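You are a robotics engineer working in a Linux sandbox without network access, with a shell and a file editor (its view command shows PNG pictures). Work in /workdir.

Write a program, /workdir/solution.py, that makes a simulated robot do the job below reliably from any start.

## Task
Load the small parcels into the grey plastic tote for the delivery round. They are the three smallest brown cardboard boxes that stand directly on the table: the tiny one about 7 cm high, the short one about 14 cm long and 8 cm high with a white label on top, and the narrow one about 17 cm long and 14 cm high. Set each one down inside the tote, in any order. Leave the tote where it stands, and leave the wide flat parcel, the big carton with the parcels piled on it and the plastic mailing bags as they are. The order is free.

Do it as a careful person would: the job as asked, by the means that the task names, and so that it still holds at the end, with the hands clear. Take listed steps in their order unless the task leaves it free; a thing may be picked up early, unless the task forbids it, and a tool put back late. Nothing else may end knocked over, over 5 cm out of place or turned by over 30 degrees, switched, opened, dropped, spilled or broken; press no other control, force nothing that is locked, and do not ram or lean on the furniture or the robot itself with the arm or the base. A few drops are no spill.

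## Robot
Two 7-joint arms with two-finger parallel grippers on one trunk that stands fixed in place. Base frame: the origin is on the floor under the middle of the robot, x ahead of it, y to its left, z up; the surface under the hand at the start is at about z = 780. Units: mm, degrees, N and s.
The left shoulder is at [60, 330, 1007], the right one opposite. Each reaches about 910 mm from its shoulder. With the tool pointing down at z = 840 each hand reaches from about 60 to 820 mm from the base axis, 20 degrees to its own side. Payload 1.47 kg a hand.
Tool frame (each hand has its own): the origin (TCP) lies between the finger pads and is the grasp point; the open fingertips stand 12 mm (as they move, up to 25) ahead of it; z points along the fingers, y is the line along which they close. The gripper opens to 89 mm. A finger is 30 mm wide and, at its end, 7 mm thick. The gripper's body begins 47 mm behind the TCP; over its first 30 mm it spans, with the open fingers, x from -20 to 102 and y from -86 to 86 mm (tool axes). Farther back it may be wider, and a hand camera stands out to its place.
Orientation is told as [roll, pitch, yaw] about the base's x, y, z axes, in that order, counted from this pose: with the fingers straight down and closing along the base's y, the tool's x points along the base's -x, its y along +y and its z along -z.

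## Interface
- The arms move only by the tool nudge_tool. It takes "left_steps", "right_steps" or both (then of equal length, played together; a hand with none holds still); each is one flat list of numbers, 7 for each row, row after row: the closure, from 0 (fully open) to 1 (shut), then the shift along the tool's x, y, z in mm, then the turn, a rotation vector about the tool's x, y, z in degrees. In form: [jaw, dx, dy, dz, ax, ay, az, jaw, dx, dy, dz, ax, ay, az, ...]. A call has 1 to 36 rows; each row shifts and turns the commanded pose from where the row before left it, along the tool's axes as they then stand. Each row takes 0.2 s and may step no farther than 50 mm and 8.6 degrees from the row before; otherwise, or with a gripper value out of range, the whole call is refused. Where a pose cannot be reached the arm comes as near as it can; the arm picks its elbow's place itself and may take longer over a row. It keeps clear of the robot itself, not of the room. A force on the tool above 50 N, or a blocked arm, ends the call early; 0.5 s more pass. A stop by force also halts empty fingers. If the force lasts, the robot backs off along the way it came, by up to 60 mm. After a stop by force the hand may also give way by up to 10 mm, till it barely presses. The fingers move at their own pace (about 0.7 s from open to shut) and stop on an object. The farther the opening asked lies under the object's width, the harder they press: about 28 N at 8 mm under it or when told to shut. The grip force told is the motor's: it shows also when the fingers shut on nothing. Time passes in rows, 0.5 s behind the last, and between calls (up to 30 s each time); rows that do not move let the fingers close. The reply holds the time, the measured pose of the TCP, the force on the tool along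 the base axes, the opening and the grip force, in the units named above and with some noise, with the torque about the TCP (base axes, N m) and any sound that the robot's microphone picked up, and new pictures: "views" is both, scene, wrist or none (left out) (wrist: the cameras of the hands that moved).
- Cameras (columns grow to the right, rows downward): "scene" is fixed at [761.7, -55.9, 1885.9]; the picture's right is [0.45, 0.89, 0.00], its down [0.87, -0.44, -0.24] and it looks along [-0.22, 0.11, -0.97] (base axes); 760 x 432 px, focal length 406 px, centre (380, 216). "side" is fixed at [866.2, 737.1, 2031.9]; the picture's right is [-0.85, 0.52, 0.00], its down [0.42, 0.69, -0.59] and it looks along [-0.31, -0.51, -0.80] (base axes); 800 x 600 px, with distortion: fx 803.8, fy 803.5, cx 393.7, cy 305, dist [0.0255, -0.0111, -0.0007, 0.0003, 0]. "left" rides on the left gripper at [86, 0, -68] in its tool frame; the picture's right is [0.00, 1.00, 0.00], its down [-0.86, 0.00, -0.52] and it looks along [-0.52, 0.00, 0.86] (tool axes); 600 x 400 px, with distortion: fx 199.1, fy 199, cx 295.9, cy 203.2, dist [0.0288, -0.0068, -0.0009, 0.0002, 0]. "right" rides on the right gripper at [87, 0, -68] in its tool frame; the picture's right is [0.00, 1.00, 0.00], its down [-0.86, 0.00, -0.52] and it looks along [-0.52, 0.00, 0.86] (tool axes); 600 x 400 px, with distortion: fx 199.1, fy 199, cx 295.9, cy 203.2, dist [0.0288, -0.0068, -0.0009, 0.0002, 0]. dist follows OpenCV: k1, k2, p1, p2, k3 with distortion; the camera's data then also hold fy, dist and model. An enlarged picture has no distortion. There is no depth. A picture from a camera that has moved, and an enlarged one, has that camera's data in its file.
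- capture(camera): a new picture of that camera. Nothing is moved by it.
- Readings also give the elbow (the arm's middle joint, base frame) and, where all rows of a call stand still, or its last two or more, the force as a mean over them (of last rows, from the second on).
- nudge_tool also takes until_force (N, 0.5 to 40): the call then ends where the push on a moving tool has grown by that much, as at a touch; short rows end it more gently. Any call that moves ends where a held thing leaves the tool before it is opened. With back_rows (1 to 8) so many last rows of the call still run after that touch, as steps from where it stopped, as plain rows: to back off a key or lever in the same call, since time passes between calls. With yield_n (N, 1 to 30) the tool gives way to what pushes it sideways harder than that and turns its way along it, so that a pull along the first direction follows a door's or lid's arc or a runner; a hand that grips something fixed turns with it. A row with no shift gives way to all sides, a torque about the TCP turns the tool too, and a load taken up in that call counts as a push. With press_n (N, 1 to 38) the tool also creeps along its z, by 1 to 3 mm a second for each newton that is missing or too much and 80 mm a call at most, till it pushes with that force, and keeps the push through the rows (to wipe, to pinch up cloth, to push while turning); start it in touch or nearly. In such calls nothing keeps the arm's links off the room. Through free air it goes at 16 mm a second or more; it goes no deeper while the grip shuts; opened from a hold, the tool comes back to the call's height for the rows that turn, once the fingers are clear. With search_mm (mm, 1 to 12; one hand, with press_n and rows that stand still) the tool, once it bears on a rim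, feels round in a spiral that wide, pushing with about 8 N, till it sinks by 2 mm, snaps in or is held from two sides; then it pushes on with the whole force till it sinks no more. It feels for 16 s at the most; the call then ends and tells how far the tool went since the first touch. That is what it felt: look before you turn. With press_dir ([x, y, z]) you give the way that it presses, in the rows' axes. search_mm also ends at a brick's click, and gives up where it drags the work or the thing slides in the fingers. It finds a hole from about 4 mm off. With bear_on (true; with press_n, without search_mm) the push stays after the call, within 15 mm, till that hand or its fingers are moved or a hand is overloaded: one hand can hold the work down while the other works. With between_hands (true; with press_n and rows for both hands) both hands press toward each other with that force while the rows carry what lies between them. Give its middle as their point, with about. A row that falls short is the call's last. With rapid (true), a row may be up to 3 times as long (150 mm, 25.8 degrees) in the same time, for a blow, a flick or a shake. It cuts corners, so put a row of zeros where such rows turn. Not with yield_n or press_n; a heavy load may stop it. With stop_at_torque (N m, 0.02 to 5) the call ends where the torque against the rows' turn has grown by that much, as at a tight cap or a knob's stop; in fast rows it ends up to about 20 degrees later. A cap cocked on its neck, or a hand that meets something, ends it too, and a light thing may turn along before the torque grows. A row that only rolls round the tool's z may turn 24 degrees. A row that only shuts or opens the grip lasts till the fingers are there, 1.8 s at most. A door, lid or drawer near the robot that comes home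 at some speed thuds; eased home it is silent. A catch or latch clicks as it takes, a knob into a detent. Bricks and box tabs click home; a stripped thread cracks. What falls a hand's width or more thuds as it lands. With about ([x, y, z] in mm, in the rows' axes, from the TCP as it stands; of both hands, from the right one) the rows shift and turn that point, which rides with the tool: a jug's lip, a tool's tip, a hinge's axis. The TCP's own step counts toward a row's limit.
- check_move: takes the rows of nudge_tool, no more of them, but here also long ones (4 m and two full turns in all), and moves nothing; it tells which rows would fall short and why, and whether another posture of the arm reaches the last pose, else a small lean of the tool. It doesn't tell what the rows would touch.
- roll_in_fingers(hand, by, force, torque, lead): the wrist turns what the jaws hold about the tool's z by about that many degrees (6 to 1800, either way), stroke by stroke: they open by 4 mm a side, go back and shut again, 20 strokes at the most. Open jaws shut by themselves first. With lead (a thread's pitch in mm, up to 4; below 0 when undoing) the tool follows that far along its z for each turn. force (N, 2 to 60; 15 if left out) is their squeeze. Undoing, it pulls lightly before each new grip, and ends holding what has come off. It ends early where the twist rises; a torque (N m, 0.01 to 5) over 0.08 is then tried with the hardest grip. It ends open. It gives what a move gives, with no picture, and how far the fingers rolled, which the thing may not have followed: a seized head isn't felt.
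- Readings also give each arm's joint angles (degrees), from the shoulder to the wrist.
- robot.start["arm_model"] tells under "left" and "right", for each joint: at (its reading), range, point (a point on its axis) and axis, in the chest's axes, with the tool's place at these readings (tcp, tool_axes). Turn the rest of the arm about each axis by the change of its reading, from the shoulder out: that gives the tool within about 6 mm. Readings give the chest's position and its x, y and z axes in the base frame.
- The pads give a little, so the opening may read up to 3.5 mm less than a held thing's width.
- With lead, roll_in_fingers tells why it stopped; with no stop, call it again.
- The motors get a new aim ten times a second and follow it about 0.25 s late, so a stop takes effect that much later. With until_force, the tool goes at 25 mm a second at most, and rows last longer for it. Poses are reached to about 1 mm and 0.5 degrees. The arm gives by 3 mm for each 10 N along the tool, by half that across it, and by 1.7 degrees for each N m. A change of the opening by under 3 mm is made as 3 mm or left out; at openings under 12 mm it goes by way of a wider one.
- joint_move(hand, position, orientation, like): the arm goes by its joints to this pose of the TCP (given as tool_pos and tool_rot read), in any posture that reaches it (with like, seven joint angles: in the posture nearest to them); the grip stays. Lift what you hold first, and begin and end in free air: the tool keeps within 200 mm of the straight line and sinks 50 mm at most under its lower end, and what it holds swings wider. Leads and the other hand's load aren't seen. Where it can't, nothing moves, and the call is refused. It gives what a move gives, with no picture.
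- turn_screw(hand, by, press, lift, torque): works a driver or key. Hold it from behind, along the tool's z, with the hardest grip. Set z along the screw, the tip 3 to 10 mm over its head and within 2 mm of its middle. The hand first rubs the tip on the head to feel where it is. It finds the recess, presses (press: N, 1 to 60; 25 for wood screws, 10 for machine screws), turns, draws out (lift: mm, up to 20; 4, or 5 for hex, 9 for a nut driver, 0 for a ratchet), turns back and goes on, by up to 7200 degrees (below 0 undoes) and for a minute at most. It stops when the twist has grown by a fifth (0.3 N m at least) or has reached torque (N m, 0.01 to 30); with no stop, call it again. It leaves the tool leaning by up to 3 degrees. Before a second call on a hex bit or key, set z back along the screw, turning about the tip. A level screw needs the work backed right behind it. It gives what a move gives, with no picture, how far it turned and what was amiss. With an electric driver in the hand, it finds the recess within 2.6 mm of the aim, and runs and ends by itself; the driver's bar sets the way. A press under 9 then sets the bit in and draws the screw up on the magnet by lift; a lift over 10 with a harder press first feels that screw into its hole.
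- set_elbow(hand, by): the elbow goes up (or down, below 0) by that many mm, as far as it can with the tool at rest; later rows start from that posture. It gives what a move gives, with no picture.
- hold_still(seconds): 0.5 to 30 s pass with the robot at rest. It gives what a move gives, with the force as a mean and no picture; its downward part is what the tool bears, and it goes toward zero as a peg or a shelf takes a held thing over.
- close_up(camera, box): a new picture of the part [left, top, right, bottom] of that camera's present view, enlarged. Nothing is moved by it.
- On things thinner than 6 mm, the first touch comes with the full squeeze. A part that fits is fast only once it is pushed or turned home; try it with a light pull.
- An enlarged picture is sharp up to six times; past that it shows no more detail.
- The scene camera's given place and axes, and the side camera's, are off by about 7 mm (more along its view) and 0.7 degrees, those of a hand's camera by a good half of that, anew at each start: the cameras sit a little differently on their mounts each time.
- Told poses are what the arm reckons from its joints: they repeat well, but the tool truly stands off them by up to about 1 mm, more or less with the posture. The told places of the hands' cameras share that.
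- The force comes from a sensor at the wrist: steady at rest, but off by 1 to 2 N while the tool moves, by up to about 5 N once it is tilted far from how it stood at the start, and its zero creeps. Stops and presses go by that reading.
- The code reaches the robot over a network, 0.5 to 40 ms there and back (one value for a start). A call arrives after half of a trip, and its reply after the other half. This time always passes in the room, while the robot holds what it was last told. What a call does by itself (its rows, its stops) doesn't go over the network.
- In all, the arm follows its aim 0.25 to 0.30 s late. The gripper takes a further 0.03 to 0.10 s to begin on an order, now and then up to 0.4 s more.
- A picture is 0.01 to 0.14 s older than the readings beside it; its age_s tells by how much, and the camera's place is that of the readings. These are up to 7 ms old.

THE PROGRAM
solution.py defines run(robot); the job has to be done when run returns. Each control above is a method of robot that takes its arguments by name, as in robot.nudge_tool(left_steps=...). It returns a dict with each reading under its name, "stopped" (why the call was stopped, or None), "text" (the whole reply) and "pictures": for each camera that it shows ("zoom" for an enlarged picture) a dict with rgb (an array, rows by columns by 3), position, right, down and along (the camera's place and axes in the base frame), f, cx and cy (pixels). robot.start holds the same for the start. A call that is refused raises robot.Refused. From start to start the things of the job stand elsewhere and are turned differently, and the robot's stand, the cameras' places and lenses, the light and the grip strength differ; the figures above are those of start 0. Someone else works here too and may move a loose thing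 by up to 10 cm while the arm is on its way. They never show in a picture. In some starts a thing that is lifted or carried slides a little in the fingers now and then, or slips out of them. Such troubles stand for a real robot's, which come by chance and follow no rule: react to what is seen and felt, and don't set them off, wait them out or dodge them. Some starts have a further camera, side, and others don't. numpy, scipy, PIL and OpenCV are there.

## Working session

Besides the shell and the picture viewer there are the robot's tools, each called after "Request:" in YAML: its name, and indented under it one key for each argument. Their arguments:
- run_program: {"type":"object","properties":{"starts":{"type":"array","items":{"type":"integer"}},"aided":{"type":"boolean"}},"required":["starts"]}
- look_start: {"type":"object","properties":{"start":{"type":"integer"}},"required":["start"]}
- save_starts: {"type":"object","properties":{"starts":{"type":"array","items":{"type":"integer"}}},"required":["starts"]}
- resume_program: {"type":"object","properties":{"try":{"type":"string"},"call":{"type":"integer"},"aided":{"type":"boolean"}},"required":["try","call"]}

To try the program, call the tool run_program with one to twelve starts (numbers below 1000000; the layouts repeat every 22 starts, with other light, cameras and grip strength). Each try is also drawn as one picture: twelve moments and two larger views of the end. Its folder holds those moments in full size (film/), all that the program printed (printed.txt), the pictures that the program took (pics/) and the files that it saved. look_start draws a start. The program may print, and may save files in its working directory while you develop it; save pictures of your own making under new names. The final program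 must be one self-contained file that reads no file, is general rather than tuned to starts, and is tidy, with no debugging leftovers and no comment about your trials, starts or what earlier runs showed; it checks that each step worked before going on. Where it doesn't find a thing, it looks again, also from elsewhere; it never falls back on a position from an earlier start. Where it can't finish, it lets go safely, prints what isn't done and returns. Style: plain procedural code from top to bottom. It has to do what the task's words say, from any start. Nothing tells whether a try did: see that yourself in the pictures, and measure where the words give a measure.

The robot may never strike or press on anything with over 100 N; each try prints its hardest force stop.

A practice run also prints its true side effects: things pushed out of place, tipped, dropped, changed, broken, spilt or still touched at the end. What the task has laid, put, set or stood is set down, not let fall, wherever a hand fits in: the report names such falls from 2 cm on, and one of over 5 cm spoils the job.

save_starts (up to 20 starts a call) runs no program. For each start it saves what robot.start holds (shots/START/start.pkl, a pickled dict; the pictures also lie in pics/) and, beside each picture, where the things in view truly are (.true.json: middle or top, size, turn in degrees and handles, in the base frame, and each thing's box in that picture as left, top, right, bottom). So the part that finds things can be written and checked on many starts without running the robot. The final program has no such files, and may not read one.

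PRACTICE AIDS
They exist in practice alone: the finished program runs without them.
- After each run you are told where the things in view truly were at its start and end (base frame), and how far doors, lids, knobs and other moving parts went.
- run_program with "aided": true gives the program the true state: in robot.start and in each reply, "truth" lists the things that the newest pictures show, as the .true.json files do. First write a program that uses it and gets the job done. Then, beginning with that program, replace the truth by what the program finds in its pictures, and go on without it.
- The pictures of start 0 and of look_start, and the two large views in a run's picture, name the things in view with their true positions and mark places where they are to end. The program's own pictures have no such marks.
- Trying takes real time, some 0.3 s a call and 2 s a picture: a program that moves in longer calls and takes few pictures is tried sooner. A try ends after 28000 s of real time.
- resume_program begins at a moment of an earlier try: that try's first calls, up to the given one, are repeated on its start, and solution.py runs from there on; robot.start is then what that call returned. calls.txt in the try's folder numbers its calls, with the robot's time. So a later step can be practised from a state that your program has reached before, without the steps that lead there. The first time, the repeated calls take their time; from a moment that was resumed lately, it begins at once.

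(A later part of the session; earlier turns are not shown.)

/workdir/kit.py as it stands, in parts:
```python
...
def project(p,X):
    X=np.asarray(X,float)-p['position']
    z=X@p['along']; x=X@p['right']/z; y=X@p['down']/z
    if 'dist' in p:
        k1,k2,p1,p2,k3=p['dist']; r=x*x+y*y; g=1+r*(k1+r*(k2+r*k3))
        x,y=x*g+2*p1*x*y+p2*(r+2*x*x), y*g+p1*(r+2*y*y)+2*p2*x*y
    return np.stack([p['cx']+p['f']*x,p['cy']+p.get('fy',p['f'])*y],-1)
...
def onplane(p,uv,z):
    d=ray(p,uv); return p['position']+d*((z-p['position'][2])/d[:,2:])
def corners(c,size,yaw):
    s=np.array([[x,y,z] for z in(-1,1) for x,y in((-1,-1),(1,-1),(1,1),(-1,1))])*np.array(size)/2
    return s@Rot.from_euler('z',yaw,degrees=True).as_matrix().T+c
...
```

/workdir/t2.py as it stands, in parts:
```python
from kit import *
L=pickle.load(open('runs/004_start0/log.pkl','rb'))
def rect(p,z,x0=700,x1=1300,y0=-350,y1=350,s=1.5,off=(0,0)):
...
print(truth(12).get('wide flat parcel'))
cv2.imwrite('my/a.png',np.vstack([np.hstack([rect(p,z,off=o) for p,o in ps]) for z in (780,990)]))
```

```bash
cd /workdir/runs; grep -v "TEXT \['stops so far: [0-9]*, the hardest at [0-9]* N'\]" 005_start0/printed.txt | grep -v TEXT | sed -E 's/rot=\[[^]]*\] //; s/el=\[[^]]*\] //; s/stop=None//; s/the commanded pose.*//' | cut -c1-260 | sed -n 6,40p; echo; grep -v TEXT 005_start2/printed.txt | sed -E 's/rot=\[[^]]*\] //; s/el=\[[^]]*\] //; s/stop=None//; s/the commanded pose.*//' | cut -c1-260 | grep -A6 "PLAN tiny" | head -8; grep -B2 -h "passed its limit" 005_start3/printed.txt | grep -v TEXT | cut -c1-200
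```

```text
PLAN tiny right (180, 40, np.float64(10.0)) [328.0, -166.0, 784.0, 0.0, 100.0, 68.0, 66.0] 5.6 7.4 cpu 1.8
  [24.9] right n=14 {} pose=[822.2, -161.3, 992.2, 68.2, 41.7] w=89.3 g=0.0 F=[-3.5, -1.9, 0.0] T=[-0.02, -0.05, -0.21] q=[-1, 56, 10, 43, 31, 64, -75] stop=stopped in row 14 (right hand): the force on the tool passed its limit at 50 N (the readings are from a
  [26.3] right n=3 {} pose=[823.5, -164.2, 994.2, 68.2, 41.6] w=82.8 g=0.8 F=[-3.9, -3.9, 1.2] T=[-0.03, -0.12, -0.3] q=[-1, 56, 10, 42, 31, 64, -75] 
  [27.7] right n=3 {} pose=[816.8, -153.9, 875.3, 69.2, 40.0] w=82.1 g=0.1 F=[-0.6, 0.2, -0.1] T=[-0.03, -0.07, -0.07] q=[-1, 61, 12, 50, 32, 56, -81] 
  [31.4] right n=12 {'until_force': 6} pose=[818.1, -155.3, 833.8, 69.2, 40.1] w=82.1 g=0.0 F=[-0.9, -0.1, -0.2] T=[0.04, -0.11, -0.08] q=[-1, 65, 12, 50, 32, 53, -83] 
  [33.0] right n=3 {} pose=[818.2, -155.4, 834.2, 69.2, 40.2] w=68.0 g=26.8 F=[-1.0, 0.0, 0.0] T=[0.01, -0.1, -0.11] q=[-1, 64, 12, 50, 32, 52, -84] 
  [35.3] right n=8 {} pose=[818.3, -156.6, 1054.9, 69.0, 43.3] w=68.0 g=28.2 F=[-1.0, 0.0, -0.6] T=[-0.02, -0.08, -0.09] q=[-1, 52, 13, 40, 29, 66, -74] 
  [39.0] right n=15 {} pose=[337.7, -165.3, 1055.8, 179.9, 40.1] w=68.0 g=28.0 F=[0.0, 0.2, -2.2] T=[-0.01, 0.13, 0.02] q=[-10, 0, 30, 104, 14, 113, -159] 
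  [47.2] right n=10 {'until_force': 6} pose=[338.3, -165.9, 865.3, 179.8, 39.7] w=68.0 g=28.0 F=[-0.3, 0.4, -2.1] T=[-0.04, 0.08, 0.05] q=[-7, 12, 29, 124, 9, 83, -161] 
  [50.5] right n=16 {'until_force': 4} pose=[338.4, -166.0, 837.2, 180.0, 40.0] w=68.0 g=27.4 F=[-0.4, 0.5, -0.1] T=[-0.04, 0.05, 0.04] q=[-7, 16, 29, 124, 8, 79, -160] stop=stopped in row 14 (right hand): the force on the tool changed by as much as was asked;
LANDED 2.2000000000000455
  [51.8] right n=3 {} pose=[338.5, -166.0, 837.2, 180.0, 40.0] w=82.1 g=0.0 F=[-0.1, 0.5, -1.4] T=[-0.04, 0.12, 0.05] q=[-7, 16, 29, 125, 8, 79, -160] 
  [53.2] right n=4 {} pose=[338.3, -165.8, 887.7, 179.9, 40.0] w=82.1 g=0.0 F=[-0.1, 0.2, -1.9] T=[-0.02, 0.18, 0.01] q=[-8, 10, 30, 122, 10, 86, -161] 
  [54.9] right n=6 {} pose=[339.8, -166.3, 1119.3, 180.0, 39.9] w=82.1 g=0.1 F=[0.2, 0.3, -1.8] T=[-0.02, 0.18, 0.02] q=[-8, 2, 28, 92, 14, 124, -156] 
  [56.2] right n=3 {} pose=[339.2, -166.6, 1119.9, 180.0, 40.0] w=88.7 g=0.1 F=[0.0, 0.3, -1.2] T=[-0.03, 0.12, 0.04] q=[-8, 2, 28, 92, 14, 124, -156] 
PLACED off by [0.0, 0.0, 0.0, 0.0, 0.0, 0.0, 0.0]
PLAN short right (0, 0, np.float64(0.0)) [364.0, -322.0, 784.0, 0.0, 142.0, 83.0, 85.0] 0.1 1.6 cpu 0.4
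  [62.8] right n=24 {} pose=[657.2, -89.8, 995.1, 17.3, -0.2] w=88.7 g=0.2 F=[0.0, 0.2, 0.1] T=[-0.03, 0.01, 0.0] q=[9, 39, 22, 60, -14, 84, 11] 
  [64.7] right n=3 {} pose=[657.3, -89.7, 993.8, 17.3, -0.3] w=88.7 g=0.0 F=[-0.1, -0.1, 0.0] T=[0.03, -0.01, 0.0] q=[9, 39, 22, 60, -14, 84, 11] 
  [65.8] right n=3 {} pose=[658.2, -91.2, 897.5, 16.8, 0.2] w=88.7 g=0.2 F=[-0.1, 0.3, 1.0] T=[-0.03, -0.01, 0.0] q=[8, 40, 21, 75, -14, 68, 13] 
  [69.4] right n=15 {'until_force': 6} pose=[657.8, -90.9, 837.2, 16.9, 0.1] w=88.7 g=0.1 F=[0.1, -0.3, 0.0] T=[0.05, 0.02, 0.0] q=[8, 43, 20, 79, -16, 61, 13] 
  [70.8] right n=3 {} pose=[658.5, -90.9, 840.2, 17.3, 0.1] w=76.3 g=24.7 F=[-1.2, -1.0, 3.7] T=[0.09, -0.12, -0.01] q=[8, 43, 20, 78, -16, 61, 13] 
  [73.7] right n=8 {} pose=[659.0, -91.3, 1059.8, 16.8, 0.5] w=76.0 g=23.3 F=[-0.1, 0.3, -1.9] T=[-0.05, -0.01, -0.01] q=[14, 43, 20, 41, -13, 97, 10] 
  [77.2] right n=11 {} pose=[363.5, -321.8, 1064.4, 0.2, 0.7] w=76.0 g=23.6 F=[-0.1, 0.2, -1.1] T=[-0.02, -0.01, 0.0] q=[-10, -36, 8, 132, 5, 82, -4] 
TILTED {'name': 'short parcel', 'centre': [364.0, -321.0, 1046.0], 'size': [83.0, 142.0, 85.0], 'yaw': -90.0, 'tilt': 1, 'foot_top_z': [1003.0, 1090.0]}
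  [85.5] right n=10 {'until_force': 6} pose=[363.0, -322.1, 874.1, -0.1, -0.1] w=76.0 g=23.1 F=[-0.3, -0.1, -0.9] T=[0.04, -0.01, 0.01] q=[-9, -26, 10, 158, 6, 48, -3] 
  [89.1] right n=16 {'until_force': 4} pose=[364.8, -322.0, 844.3, -0.1, 0.2] w=76.0 g=23.5 F=[-0.1, -0.7, 1.0] T=[0.0, -0.09, -0.03] q=[-9, -21, 11, 160, 6, 41, -3] stop=stopped in row 15 (right hand): the force on the tool changed by as much as was asked; 
LANDED 0.2999999999999545
  [90.4] right n=3 {} pose=[364.8, -321.9, 844.3, -0.1, 0.2] w=88.7 g=0.1 F=[0.2, -0.2, 0.5] T=[0.03, 0.03, 0.0] q=[-9, -21, 11, 160, 6, 41, -3] 
  [91.7] right n=4 {} pose=[364.4, -322.0, 894.7, -0.1, 0.0] w=88.7 g=0.1 F=[0.5, -0.1, -0.5] T=[0.02, 0.07, -0.01] q=[-8, -28, 10, 156, 6, 52, -3] 
  [93.5] right n=6 {} pose=[365.8, -322.6, 1118.6, -0.1, 0.1] w=88.7 g=0.0 F=[0.3, -0.3, -0.7] T=[0.04, 0.06, 0.0] q=[-8, -32, 7, 121, 4, 91, -3] 
  [94.6] right n=3 {} pose=[365.8, -322.2, 1119.5, -0.1, 0.0] w=88.7 g=0.2 F=[0.1, -0.1, -0.1] T=[0.01, 0.02, -0.01] q=[-8, -32, 7, 121, 4, 91, -3] 
PLACED off by [0.0, 0.0, -0.5, 0.0, 0.0, 0.0, 0.0]
PLAN narrow left (180, 0, np.float64(0.0)) [436.0, -166.0, 784.0, 90.0, 168.0, 80.0, 139.0] 1.5 1.5 cpu 0.1
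  [96.8] right n=7 {} pose=[328.9, -601.5, 1198.8, -45.3, -0.1] w=88.7 g=0.1 F=[-0.4, -0.1, 0.1] T=[0.02, -0.03, 0.0] q=[-26, -14, -15, 92, -3, 101, 4] 

PLAN tiny right (180, 40, np.float64(0.0)) [532.0, -375.0, 784.0, 182.0, 100.0, 68.0, 66.0] 4.0 5.7 cpu 0.2
  [58.7] right n=27 {} pose=[825.0, -196.7, 997.0, 68.8, 41.5] w=89.6 g=0.3 F=[-3.9, 0.0, 19.1] T=[-0.39, -0.95, -0.24] q=[-17, 63, 51, 41, -9, 64, -65] 
  [60.1] right n=3 {} pose=[826.8, -198.5, 998.1, 68.6, 41.6] w=85.3 g=7.2 F=[-1.1, -1.0, 20.1] T=[-0.38, -0.95, -0.21] q=[-17, 63, 51, 41, -9, 64, -65] 
  [61.2] right n=3 {} pose=[833.5, -197.5, 995.3, 68.0, 42.6] w=87.5 g=0.1 F=[-5.8, 0.5, 3.5] T=[-0.11, -0.12, -0.12] q=[-19, 62, 51, 47, -8, 57, -67] stop=stopped in row 3 (right hand): the force on the tool passed its limit at 75 N (the readings are from aft
  [62.2] right n=36 {'until_force': 6} pose=[834.7, -198.6, 997.8, 67.5, 43.6] w=84.0 g=0.1 F=[-1.7, 0.5, 3.0] T=[-0.08, -0.1, -0.01] q=[-18, 63, 51, 43, -7, 60, -67] stop=stopped in row 2 (right hand): the force on the tool changed by as much as was asked; 
  [64.0] right n=3 {} pose=[834.1, -197.7, 995.9, 67.4, 43.7] w=87.5 g=0.1 F=[-5.1, 0.6, 3.6] T=[-0.1, -0.12, -0.13] q=[-19, 62, 51, 46, -6, 57, -67] stop=stopped in row 3 (right hand): the force on the tool passed its limit at 58 N (the readings are from afte
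PLAN tiny right (180, 40, np.float64(0.0)) [532.0, -375.0, 784.0, 182.0, 100.0, 68.0, 66.0] 4.0 5.7 cpu 0.4
  [66.6] right n=8 {} pose=[824.5, -199.1, 998.8, 68.7, 41.7] w=84.8 g=6.8 F=[-0.2, 1.1, 22.3] T=[-0.45, -1.02, -0.07] q=[-17, 62, 48, 42, -5, 64, -67] 
  [25.3] right n=14 {} pose=[823.0, -108.5, 998.3, 68.9, 42.0] rot=[5.7, 42.0, -107.3] w=89.7 g=0.1 F=[-2.8, -0.2, 19.1] T=[-0.5, -0.83, -0.16] q=[2, 58, 16, 39, 24, 61, -70] el=[335.0, -305.0, 1119.0
  [27.2] right n=3 {} pose=[824.2, -110.0, 998.8, 69.1, 41.7] rot=[6.6, 41.7, -106.5] w=85.9 g=8.4 F=[4.2, -1.1, 19.3] T=[-0.41, -0.85, 0.12] q=[2, 58, 15, 39, 24, 61, -71] el=[334.0, -306.0, 1120.0] 
  [28.3] right n=3 {} pose=[833.5, -109.6, 995.6, 67.4, 42.9] rot=[12.2, 42.9, -104.2] w=84.4 g=1.6 F=[-0.5, 0.4, 1.5] T=[-0.05, 0.0, 0.03] q=[1, 54, 17, 48, 25, 51, -74] el=[327.0, -309.0, 1136.0] st
  [29.1] right n=36 {'until_force': 6} pose=[832.4, -110.7, 998.3, 67.4, 43.0] rot=[10.1, 43.0, -105.7] w=83.6 g=1.2 F=[-1.5, -0.5, 3.5] T=[-0.13, -0.12, -0.07] q=[1, 56, 17, 44, 24, 54, -73] el=[330.
  [30.3] right n=3 {} pose=[836.3, -109.1, 995.4, 67.9, 43.2] rot=[10.4, 43.2, -104.9] w=86.6 g=0.1 F=[-5.8, -1.3, 3.8] T=[-0.1, -0.09, -0.08] q=[2, 58, 18, 41, 23, 55, -73] el=[335.0, -307.0, 1119.0]
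```

View /workdir/runs/005_start0/film.png

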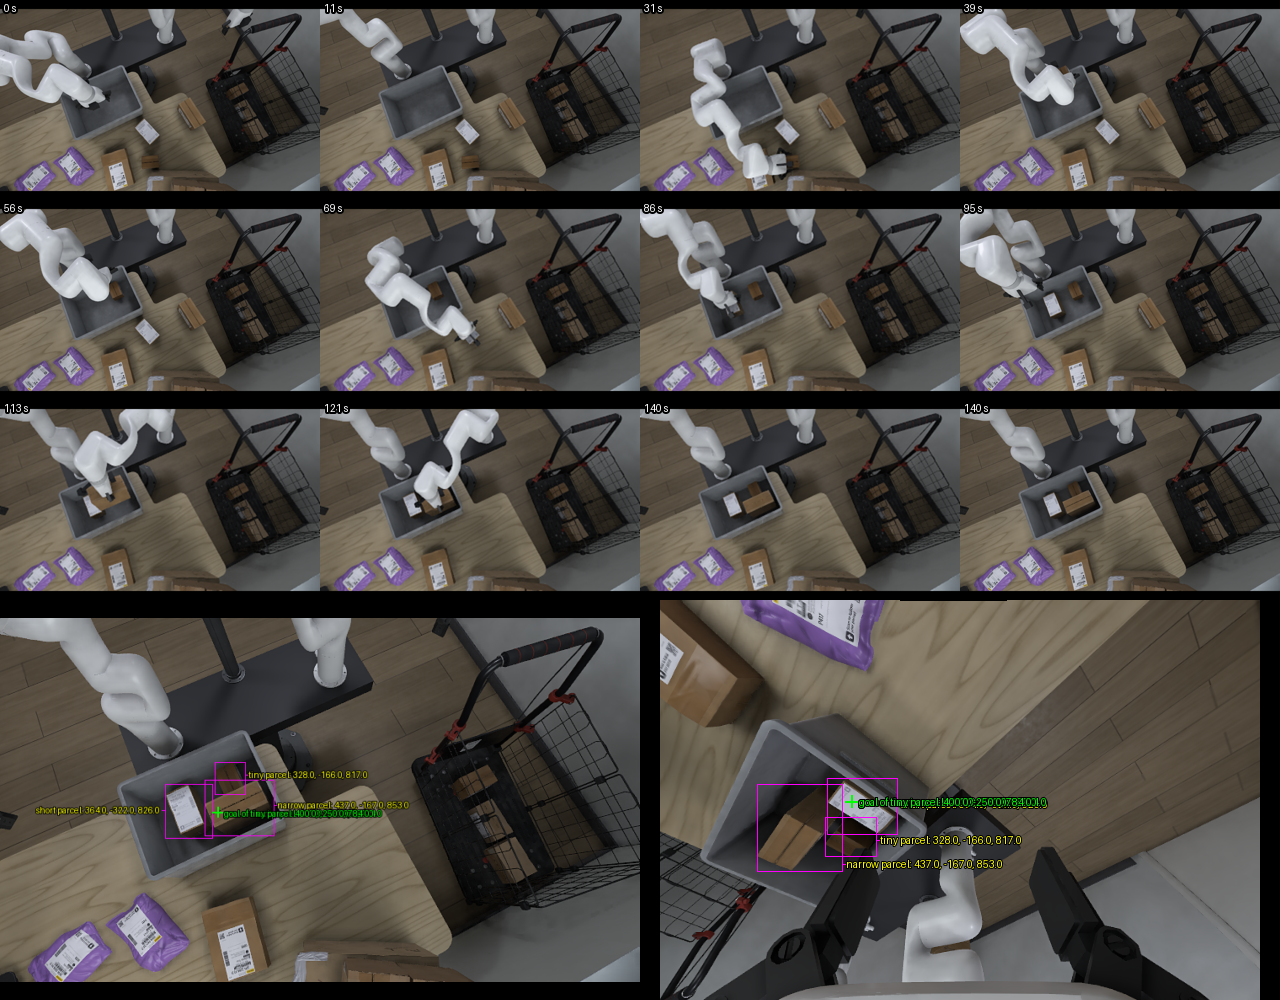

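```bash
cd /workdir/runs; for s in 0 1 2 3; do echo == $s; grep -v TEXT 005_start$s/printed.txt | grep -E "PLAN|g=[12][0-9]" | sed -E 's/rot=\[[^]]*\] //; s/q=.*//; s/np.float64//' | cut -c1-170 | awk '/PLAN/{c=0} c<3{print} {c++}' | grep -v "^PLAN tiny right (180, 40, (0.0))"; done; grep -h TEXT 005_start*/printed.txt | grep -v "stopped in row" | sort | uniq -c | sort -rn | head -12
```

```text
== 0
PLAN tiny right (180, 40, (10.0)) [328.0, -166.0, 784.0, 0.0, 100.0, 68.0, 66.0] 5.6 7.4 cpu 1.8
  [33.0] right n=3 {} pose=[818.2, -155.4, 834.2, 69.2, 40.2] w=68.0 g=26.8 F=[-1.0, 0.0, 0.0] T=[0.01, -0.1, -0.11] 
  [35.3] right n=8 {} pose=[818.3, -156.6, 1054.9, 69.0, 43.3] w=68.0 g=28.2 F=[-1.0, 0.0, -0.6] T=[-0.02, -0.08, -0.09] 
PLAN short right (0, 0, (0.0)) [364.0, -322.0, 784.0, 0.0, 142.0, 83.0, 85.0] 0.1 1.6 cpu 0.4
  [70.8] right n=3 {} pose=[658.5, -90.9, 840.2, 17.3, 0.1] w=76.3 g=24.7 F=[-1.2, -1.0, 3.7] T=[0.09, -0.12, -0.01] 
  [73.7] right n=8 {} pose=[659.0, -91.3, 1059.8, 16.8, 0.5] w=76.0 g=23.3 F=[-0.1, 0.3, -1.9] T=[-0.05, -0.01, -0.01] 
PLAN narrow left (180, 0, (0.0)) [436.0, -166.0, 784.0, 90.0, 168.0, 80.0, 139.0] 1.5 1.5 cpu 0.1
  [107.5] left n=3 {} pose=[682.7, 186.9, 894.0, 4.2, 0.0] w=79.9 g=28.4 F=[0.5, 0.0, -0.1] T=[0.19, -0.37, -0.05] 
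  [109.8] left n=8 {} pose=[683.1, 186.7, 1118.3, 4.2, 5.6] w=79.9 g=28.1 F=[-0.1, 0.0, -4.0] T=[0.0, 0.0, 0.01] 
== 1
PLAN short left (0, 15, (0.0)) [436.0, -116.0, 784.0, 0.0, 142.0, 83.0, 85.0] 2.3 8.3 cpu 2.2
  [37.5] left n=3 {} pose=[729.8, 9.2, 844.7, -10.9, 15.5] w=80.8 g=27.0 F=[0.0, 0.2, 3.4] T=[0.15, 0.38, 0.03] 
  [39.6] left n=8 {} pose=[730.8, 9.0, 1065.8, -11.1, 20.8] w=80.0 g=26.8 F=[0.3, 0.1, -1.4] T=[-0.02, 0.03, 0.0] 
PLAN tiny right (180, 0, (0.0)) [376.0, -308.0, 784.0, -90.0, 100.0, 68.0, 66.0] 0.7 5.9 cpu 0.4
  [75.8] right n=3 {} pose=[653.0, -120.1, 821.6, 11.0, 0.3] w=68.0 g=27.8 F=[0.0, 0.0, -0.2] T=[0.01, -0.02, 0.01] 
  [78.2] right n=8 {} pose=[653.4, -121.2, 1046.7, 11.0, 0.2] w=68.0 g=27.3 F=[-0.3, -0.4, -0.6] T=[0.06, -0.02, 0.01] 
PLAN narrow left (0, 0, (0.0)) [388.0, -212.0, 784.0, 180.0, 168.0, 80.0, 139.0] 4.6 4.6 cpu 0.1
  [113.8] left n=3 {} pose=[581.7, 230.3, 894.2, -47.9, 0.4] w=80.0 g=27.8 F=[0.0, 0.6, 0.5] T=[-0.14, -0.09, -0.01] 
  [116.0] left n=8 {} pose=[582.1, 231.0, 1117.3, -48.0, -0.2] w=80.0 g=27.2 F=[0.4, 0.6, -4.0] T=[-0.11, 0.03, -0.01] 
== 2
PLAN short right (180, 0, (0.0)) [327.0, -358.0, 784.0, 92.0, 142.0, 83.0, 85.0] 1.3 7.1 cpu 2.0
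  [29.8] right n=3 {} pose=[466.9, -72.5, 839.3, -13.0, 0.2] w=80.7 g=27.3 F=[0.0, 0.2, 0.2] T=[0.05, -0.1, 0.01] 
  [32.3] right n=8 {} pose=[467.3, -72.3, 1063.8, -13.0, -0.2] w=80.7 g=27.1 F=[-0.1, -0.2, -0.9] T=[0.02, -0.02, 0.0] 
== 3
PLAN tiny right (180, 40, (10.0)) [436.0, -320.0, 784.0, 90.0, 100.0, 68.0, 66.0] 4.6 6.6 cpu 2.3
PLAN tiny right (180, 40, (10.0)) [436.0, -320.0, 784.0, 90.0, 100.0, 68.0, 66.0] 4.6 6.6 cpu 2.5
  [42.7] right n=3 {} pose=[818.3, -107.0, 831.4, 69.0, 39.8] w=68.0 g=27.3 F=[0.3, 0.7, 2.0] T=[-0.07, 0.09, 0.04] 
  [44.9] right n=8 {} pose=[818.9, -108.9, 1053.8, 68.9, 44.5] w=68.0 g=27.8 F=[1.1, 0.2, -2.0] T=[0.06, 0.07, 0.09] 
PLAN short right (180, 0, (0.0)) [352.0, -116.0, 784.0, 180.0, 142.0, 83.0, 85.0] 1.3 2.4 cpu 0.4
  [79.8] right n=3 {} pose=[646.6, -24.9, 840.5, -40.7, 0.1] w=80.2 g=25.1 F=[-0.8, -0.4, 2.8] T=[-0.02, 0.01, 0.03] 
  [82.1] right n=8 {} pose=[647.5, -26.3, 1061.5, -41.1, 1.5] w=79.0 g=24.2 F=[0.3, 0.3, -1.6] T=[-0.04, 0.05, 0.01] 
PLAN narrow left (0, 0, (0.0)) [388.0, -212.0, 784.0, 0.0, 168.0, 80.0, 139.0] 0.6 0.6 cpu 0.2
  [115.1] left n=3 {} pose=[582.6, 129.5, 891.9, 13.7, 0.1] w=80.2 g=27.9 F=[0.0, -0.2, 0.5] T=[-0.07, -0.41, 0.01] 
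  [117.3] left n=8 {} pose=[584.0, 130.2, 1117.6, 14.2, -0.1] w=80.2 g=27.0 F=[-0.5, 0.0, -4.4] T=[-0.02, -0.08, 0.0] 
     40      TEXT ['stops so far: 2, the hardest at 82 N']
     38      TEXT ['stops so far: 1, the hardest at 50 N']
      3      TEXT ['stops so far: 10, the hardest at 86 N']
      2      TEXT ['stops so far: 6, the hardest at 86 N']
      2      TEXT ['stops so far: 4, the hardest at 82 N']
      2      TEXT ['stops so far: 2, the hardest at 75 N']
      1      TEXT ['stops so far: 9, the hardest at 86 N']
      1      TEXT ['heard: crack', 'stops so far: 1, the hardest at 50 N']
```

```bash
cd /workdir; cat >> kit.py <<'E'
def runlog(d):
    L=pickle.load(open(f'{d}/log.pkl','rb'))
    for e in L:
        f=glob.glob(f"{d}/pics/{e['n']:03d}_*.png")
        e['pic']['rgb']=cv2.imread(f[0])[:,:,::-1].copy()
    return L
def grid(ims,n,size=(600,400)):
    ims=[cv2.resize(i,size,interpolation=cv2.INTER_AREA) for i in ims]
    while len(ims)%n: ims.append(ims[0]*0)
    return np.vstack([np.hstack(ims[i:i+n]) for i in range(0,len(ims),n)])
E
python3 - <<'E'
from kit import *
L=runlog('runs/005_start0')
print([(e['tag'],e['n']) for e in L])
ims=[]
for e in L:
    if e['cam']!='scene' and e['tag'] in('survey0','survey1','survey2','high_tiny','low_tiny','shut_tiny','low_short','shut_short','held_narrow'):
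        im=e['pic']['rgb'][:,:,::-1].copy(); cv2.putText(im,e['tag'],(5,20),0,.7,(0,255,255),2); ims.append(im)
cv2.imwrite('my/a.png',grid(ims,3,(540,360)))
E
```

```text
Traceback (most recent call last):
  File "<stdin>", line 2, in <module>
  File "/workdir/kit.py", line 60, in runlog
    e['pic']['rgb']=cv2.imread(f[0])[:,:,::-1].copy()
                               ~^^^
IndexError: list index out of range
```

View /workdir/my/a.png

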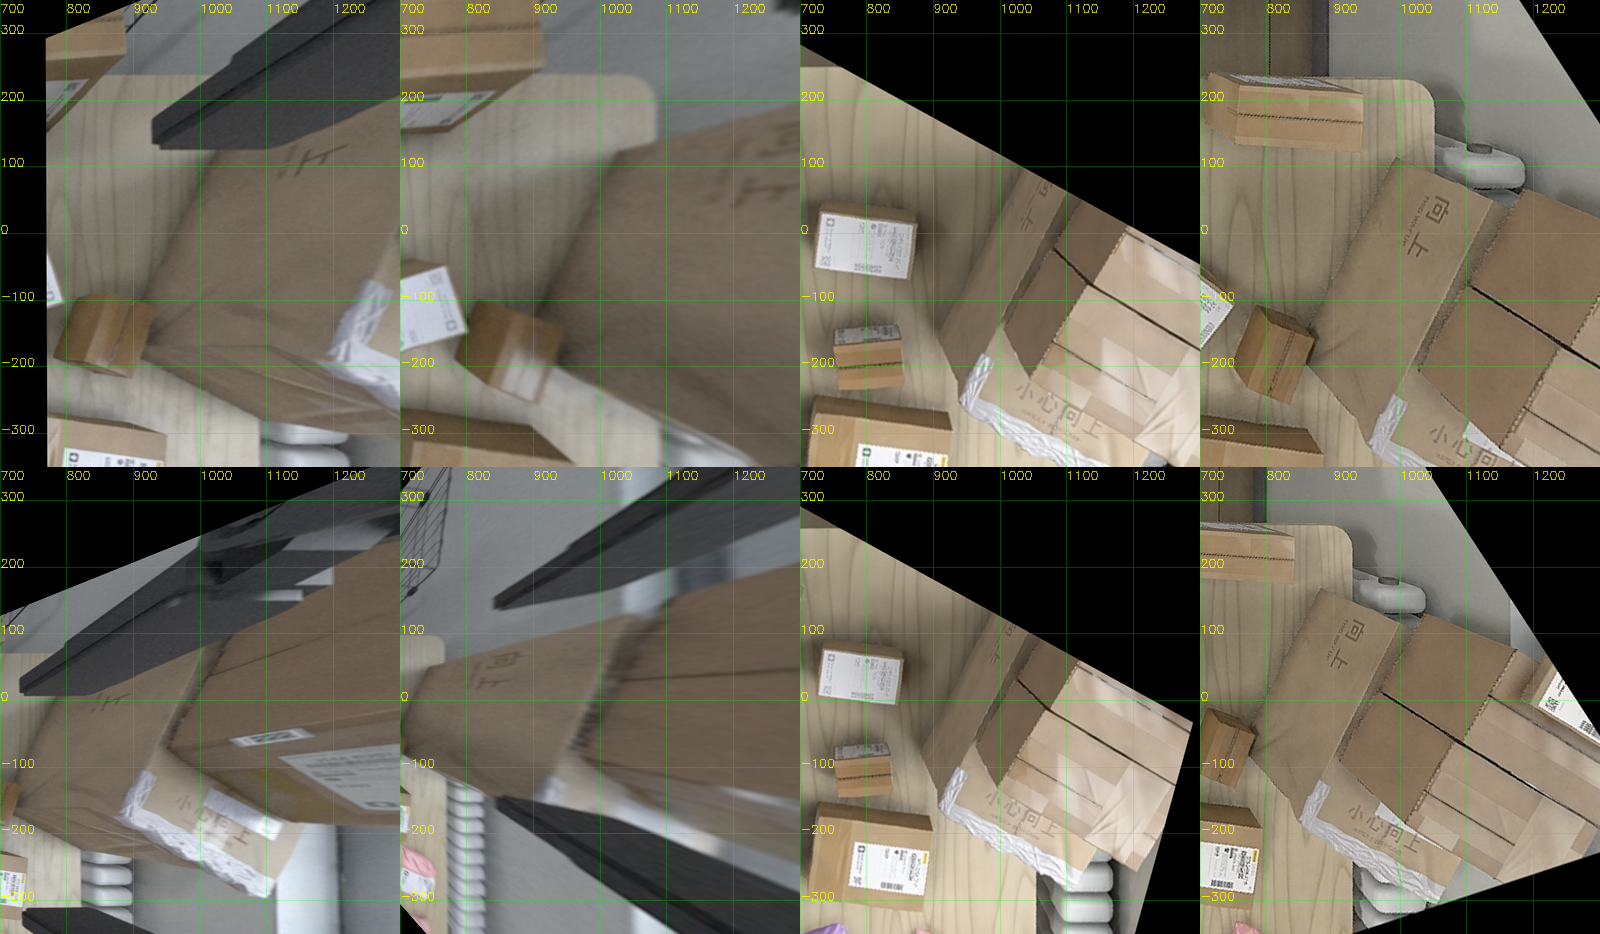

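```bash
cd /workdir; ls runs/005_start0/pics | grep png | tr '\n' ' '; python3 -c "
import pickle
print([(e['tag'],e['n']) for e in pickle.load(open('runs/005_start0/log.pkl','rb'))])"; du -sh runs/005_start0; df -h /workdir | tail -1
```

```text
000_left.png 000_right.png 000_scene.png 000_side.png 004_scene.png 006_right.png 009_right.png 011_right.png 012_zoom.png 016_right.png 018_right.png 022_right.png 026_right.png 027_scene.png 036_right.png 037_scene.png 041_right.png 043_right.png 047_right.png 051_right.png 052_scene.png 061_right.png 062_scene.png 067_left.png 069_left.png 073_left.png 077_left.png 078_scene.png 087_left.png 088_scene.png 091_right.png 094_scene.png [('parked', 4), ('survey0', 6), ('survey1', 8), ('survey2', 10), ('fingers', 11), ('high_tiny', 14), ('low_tiny', 16), ('shut_tiny', 19), ('held_tiny', 22), ('over_tiny', 23), ('after_tiny', 30), ('after_tiny', 31), ('high_short', 34), ('low_short', 36), ('shut_short', 39), ('held_short', 42), ('over_short', 43), ('after_short', 50), ('after_short', 51), ('high_narrow', 55), ('low_narrow', 57), ('shut_narrow', 60), ('held_narrow', 63), ('over_narrow', 64), ('after_narrow', 71), ('after_narrow', 72), ('final', 75), ('final', 77)]
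17M	runs/005_start0
/dev/vda        252G  1.7G   80G   3% /
```

```bash
cd /workdir; cat >> kit.py <<'E'
def runlog(d):
    L=pickle.load(open(f'{d}/log.pkl','rb'))
    fs=[f for f in sorted(glob.glob(f"{d}/pics/*.png")) if '/000_' not in f]
    for e,f in zip(L,fs):
        if 'rgb' not in e['pic']: e['pic']['rgb']=cv2.imread(f)[:,:,::-1].copy()
    return L
E
python3 - <<'E'
from kit import *
L=runlog('runs/005_start0')
ims=[]
for e in L:
    if e['cam']!='scene' and e['tag'] in('survey0','survey1','survey2','high_tiny','low_tiny','shut_tiny','low_short','shut_short','held_narrow'):
        im=e['pic']['rgb'][:,:,::-1].copy(); cv2.putText(im,e['tag'],(5,20),0,.7,(0,255,255),2); ims.append(im)
cv2.imwrite('my/a.png',grid(ims,3,(540,360)))
E
```

```text
(no output)
```

View /workdir/my/a.png

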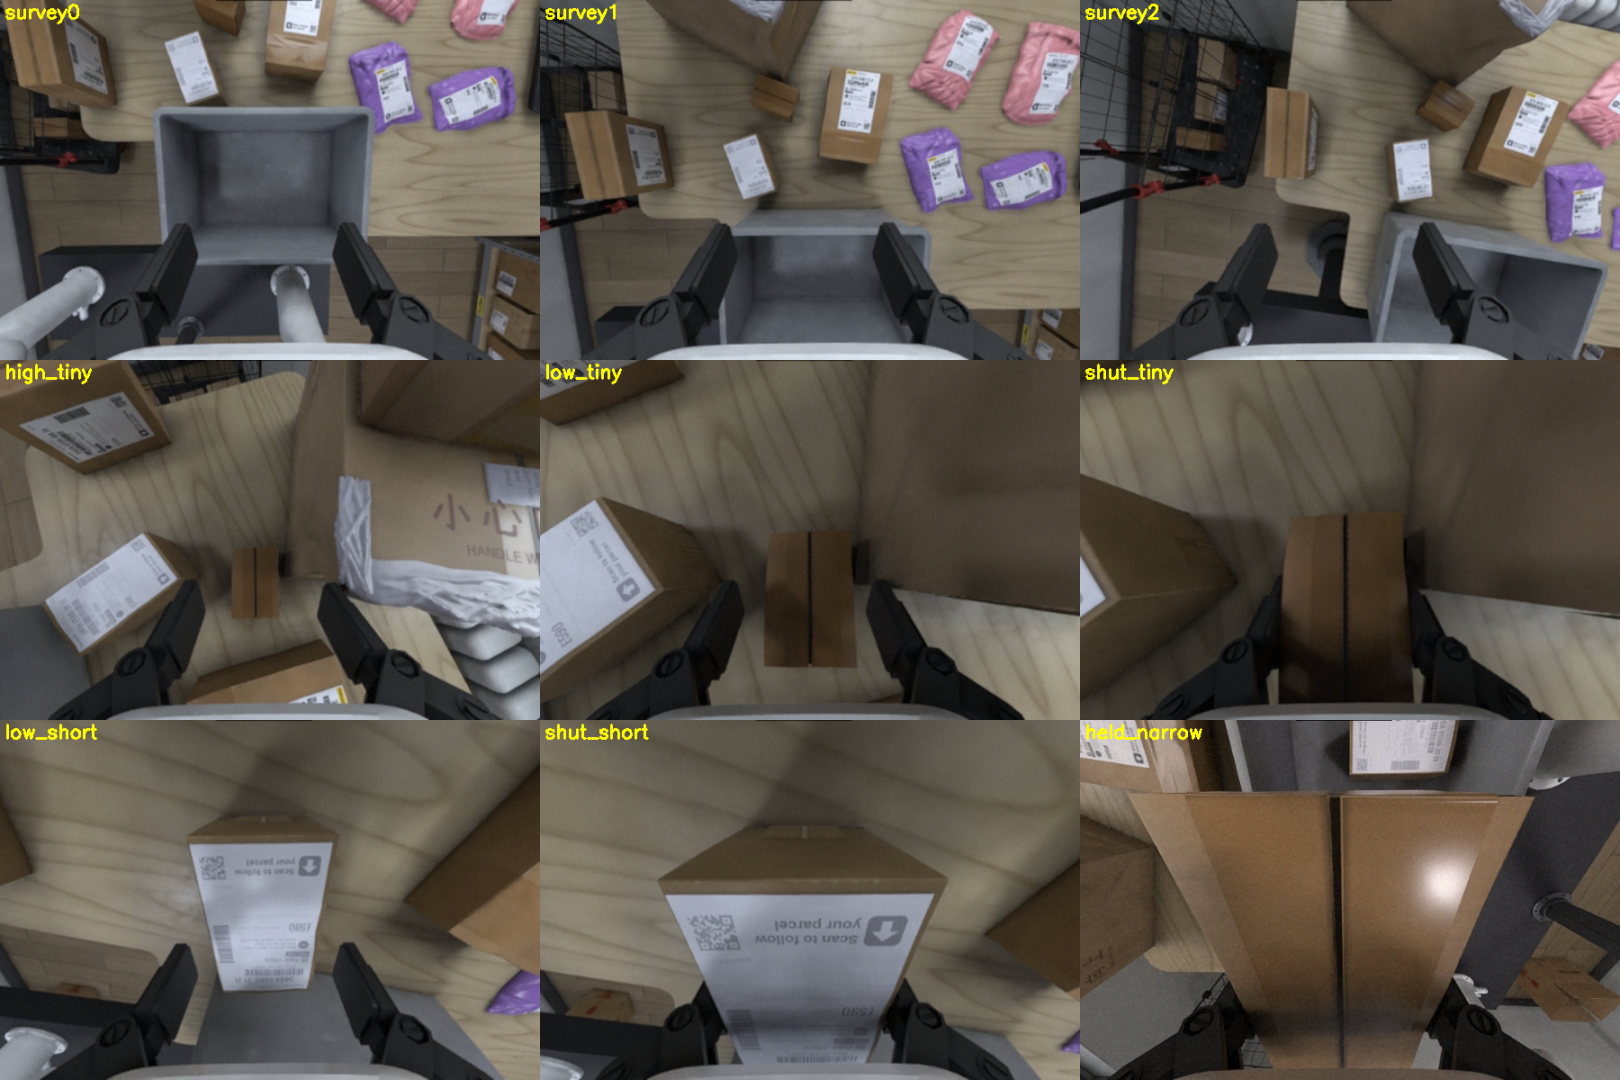

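```bash
cd /workdir; python3 - <<'E'
from kit import *
np.set_printoptions(suppress=True,precision=0)
L={e['tag']:e for e in runlog('runs/005_start0') if e['cam']!='scene'}
p=L['low_tiny']['pic']
print('foot',onplane(p,[(361,255),(370,0),(600,278)],780))
print('tiny top',onplane(p,[(254,191),(348,190),(352,340),(249,339)],846), corners(np.array([822,-148,813]),(100,68,66),-111)[4:])
# triangulate features
sift=cv2.SIFT_create(contrastThreshold=0.01)
L4=pickle.load(open('runs/004_start0/log.pkl','rb'))
views=[L['high_tiny']['pic'],L['survey2']['pic'],L4[5][1],L4[7][1],L4[8][1]]
c=np.array([0,0,0.])
def rect(p,z,x0=780,x1=1180,y0=-330,y1=170,s=1.25):
    X,Y=np.meshgrid(np.arange(x0,x1,s),np.arange(y1,y0,-s))
    uv=project(p,np.stack([X,Y,0*X+z],-1)).astype(np.float32)
    im=cv2.remap(p['rgb'][:,:,::-1],uv[...,0],uv[...,1],cv2.INTER_CUBIC)
    im=(255*(im/255.)**.7).astype(np.uint8); g=im.copy()
    for a in range(800,x1,50): cv2.line(g,(int((a-x0)/s),0),(int((a-x0)/s),999),(0,255,0)); cv2.putText(im,str(a),(int((a-x0)/s),12),0,.35,(0,255,255))
    for a in range(-300,y1,50): cv2.line(g,(0,int((y1-a)/s)),(999,int((y1-a)/s)),(0,255,0)); cv2.putText(im,str(a),(0,int((y1-a)/s)),0,.35,(0,255,255))
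    return cv2.addWeighted(im,.8,g,.2,0)
cv2.imwrite('my/a.png',np.vstack([np.hstack([rect(p,z) for p in views[:4]]) for z in (780,985)]))
E
```

```text
foot [[ 878. -174.  780.]
 [1007.   96.  780.]
 [1080. -273.  780.]]
tiny top [[ 808.  -93.  846.]
 [ 871. -116.  846.]
 [ 835. -205.  846.]
 [ 775. -182.  846.]] [[ 808.  -89.  846.]
 [ 772. -182.  846.]
 [ 836. -207.  846.]
 [ 872. -114.  846.]]
```

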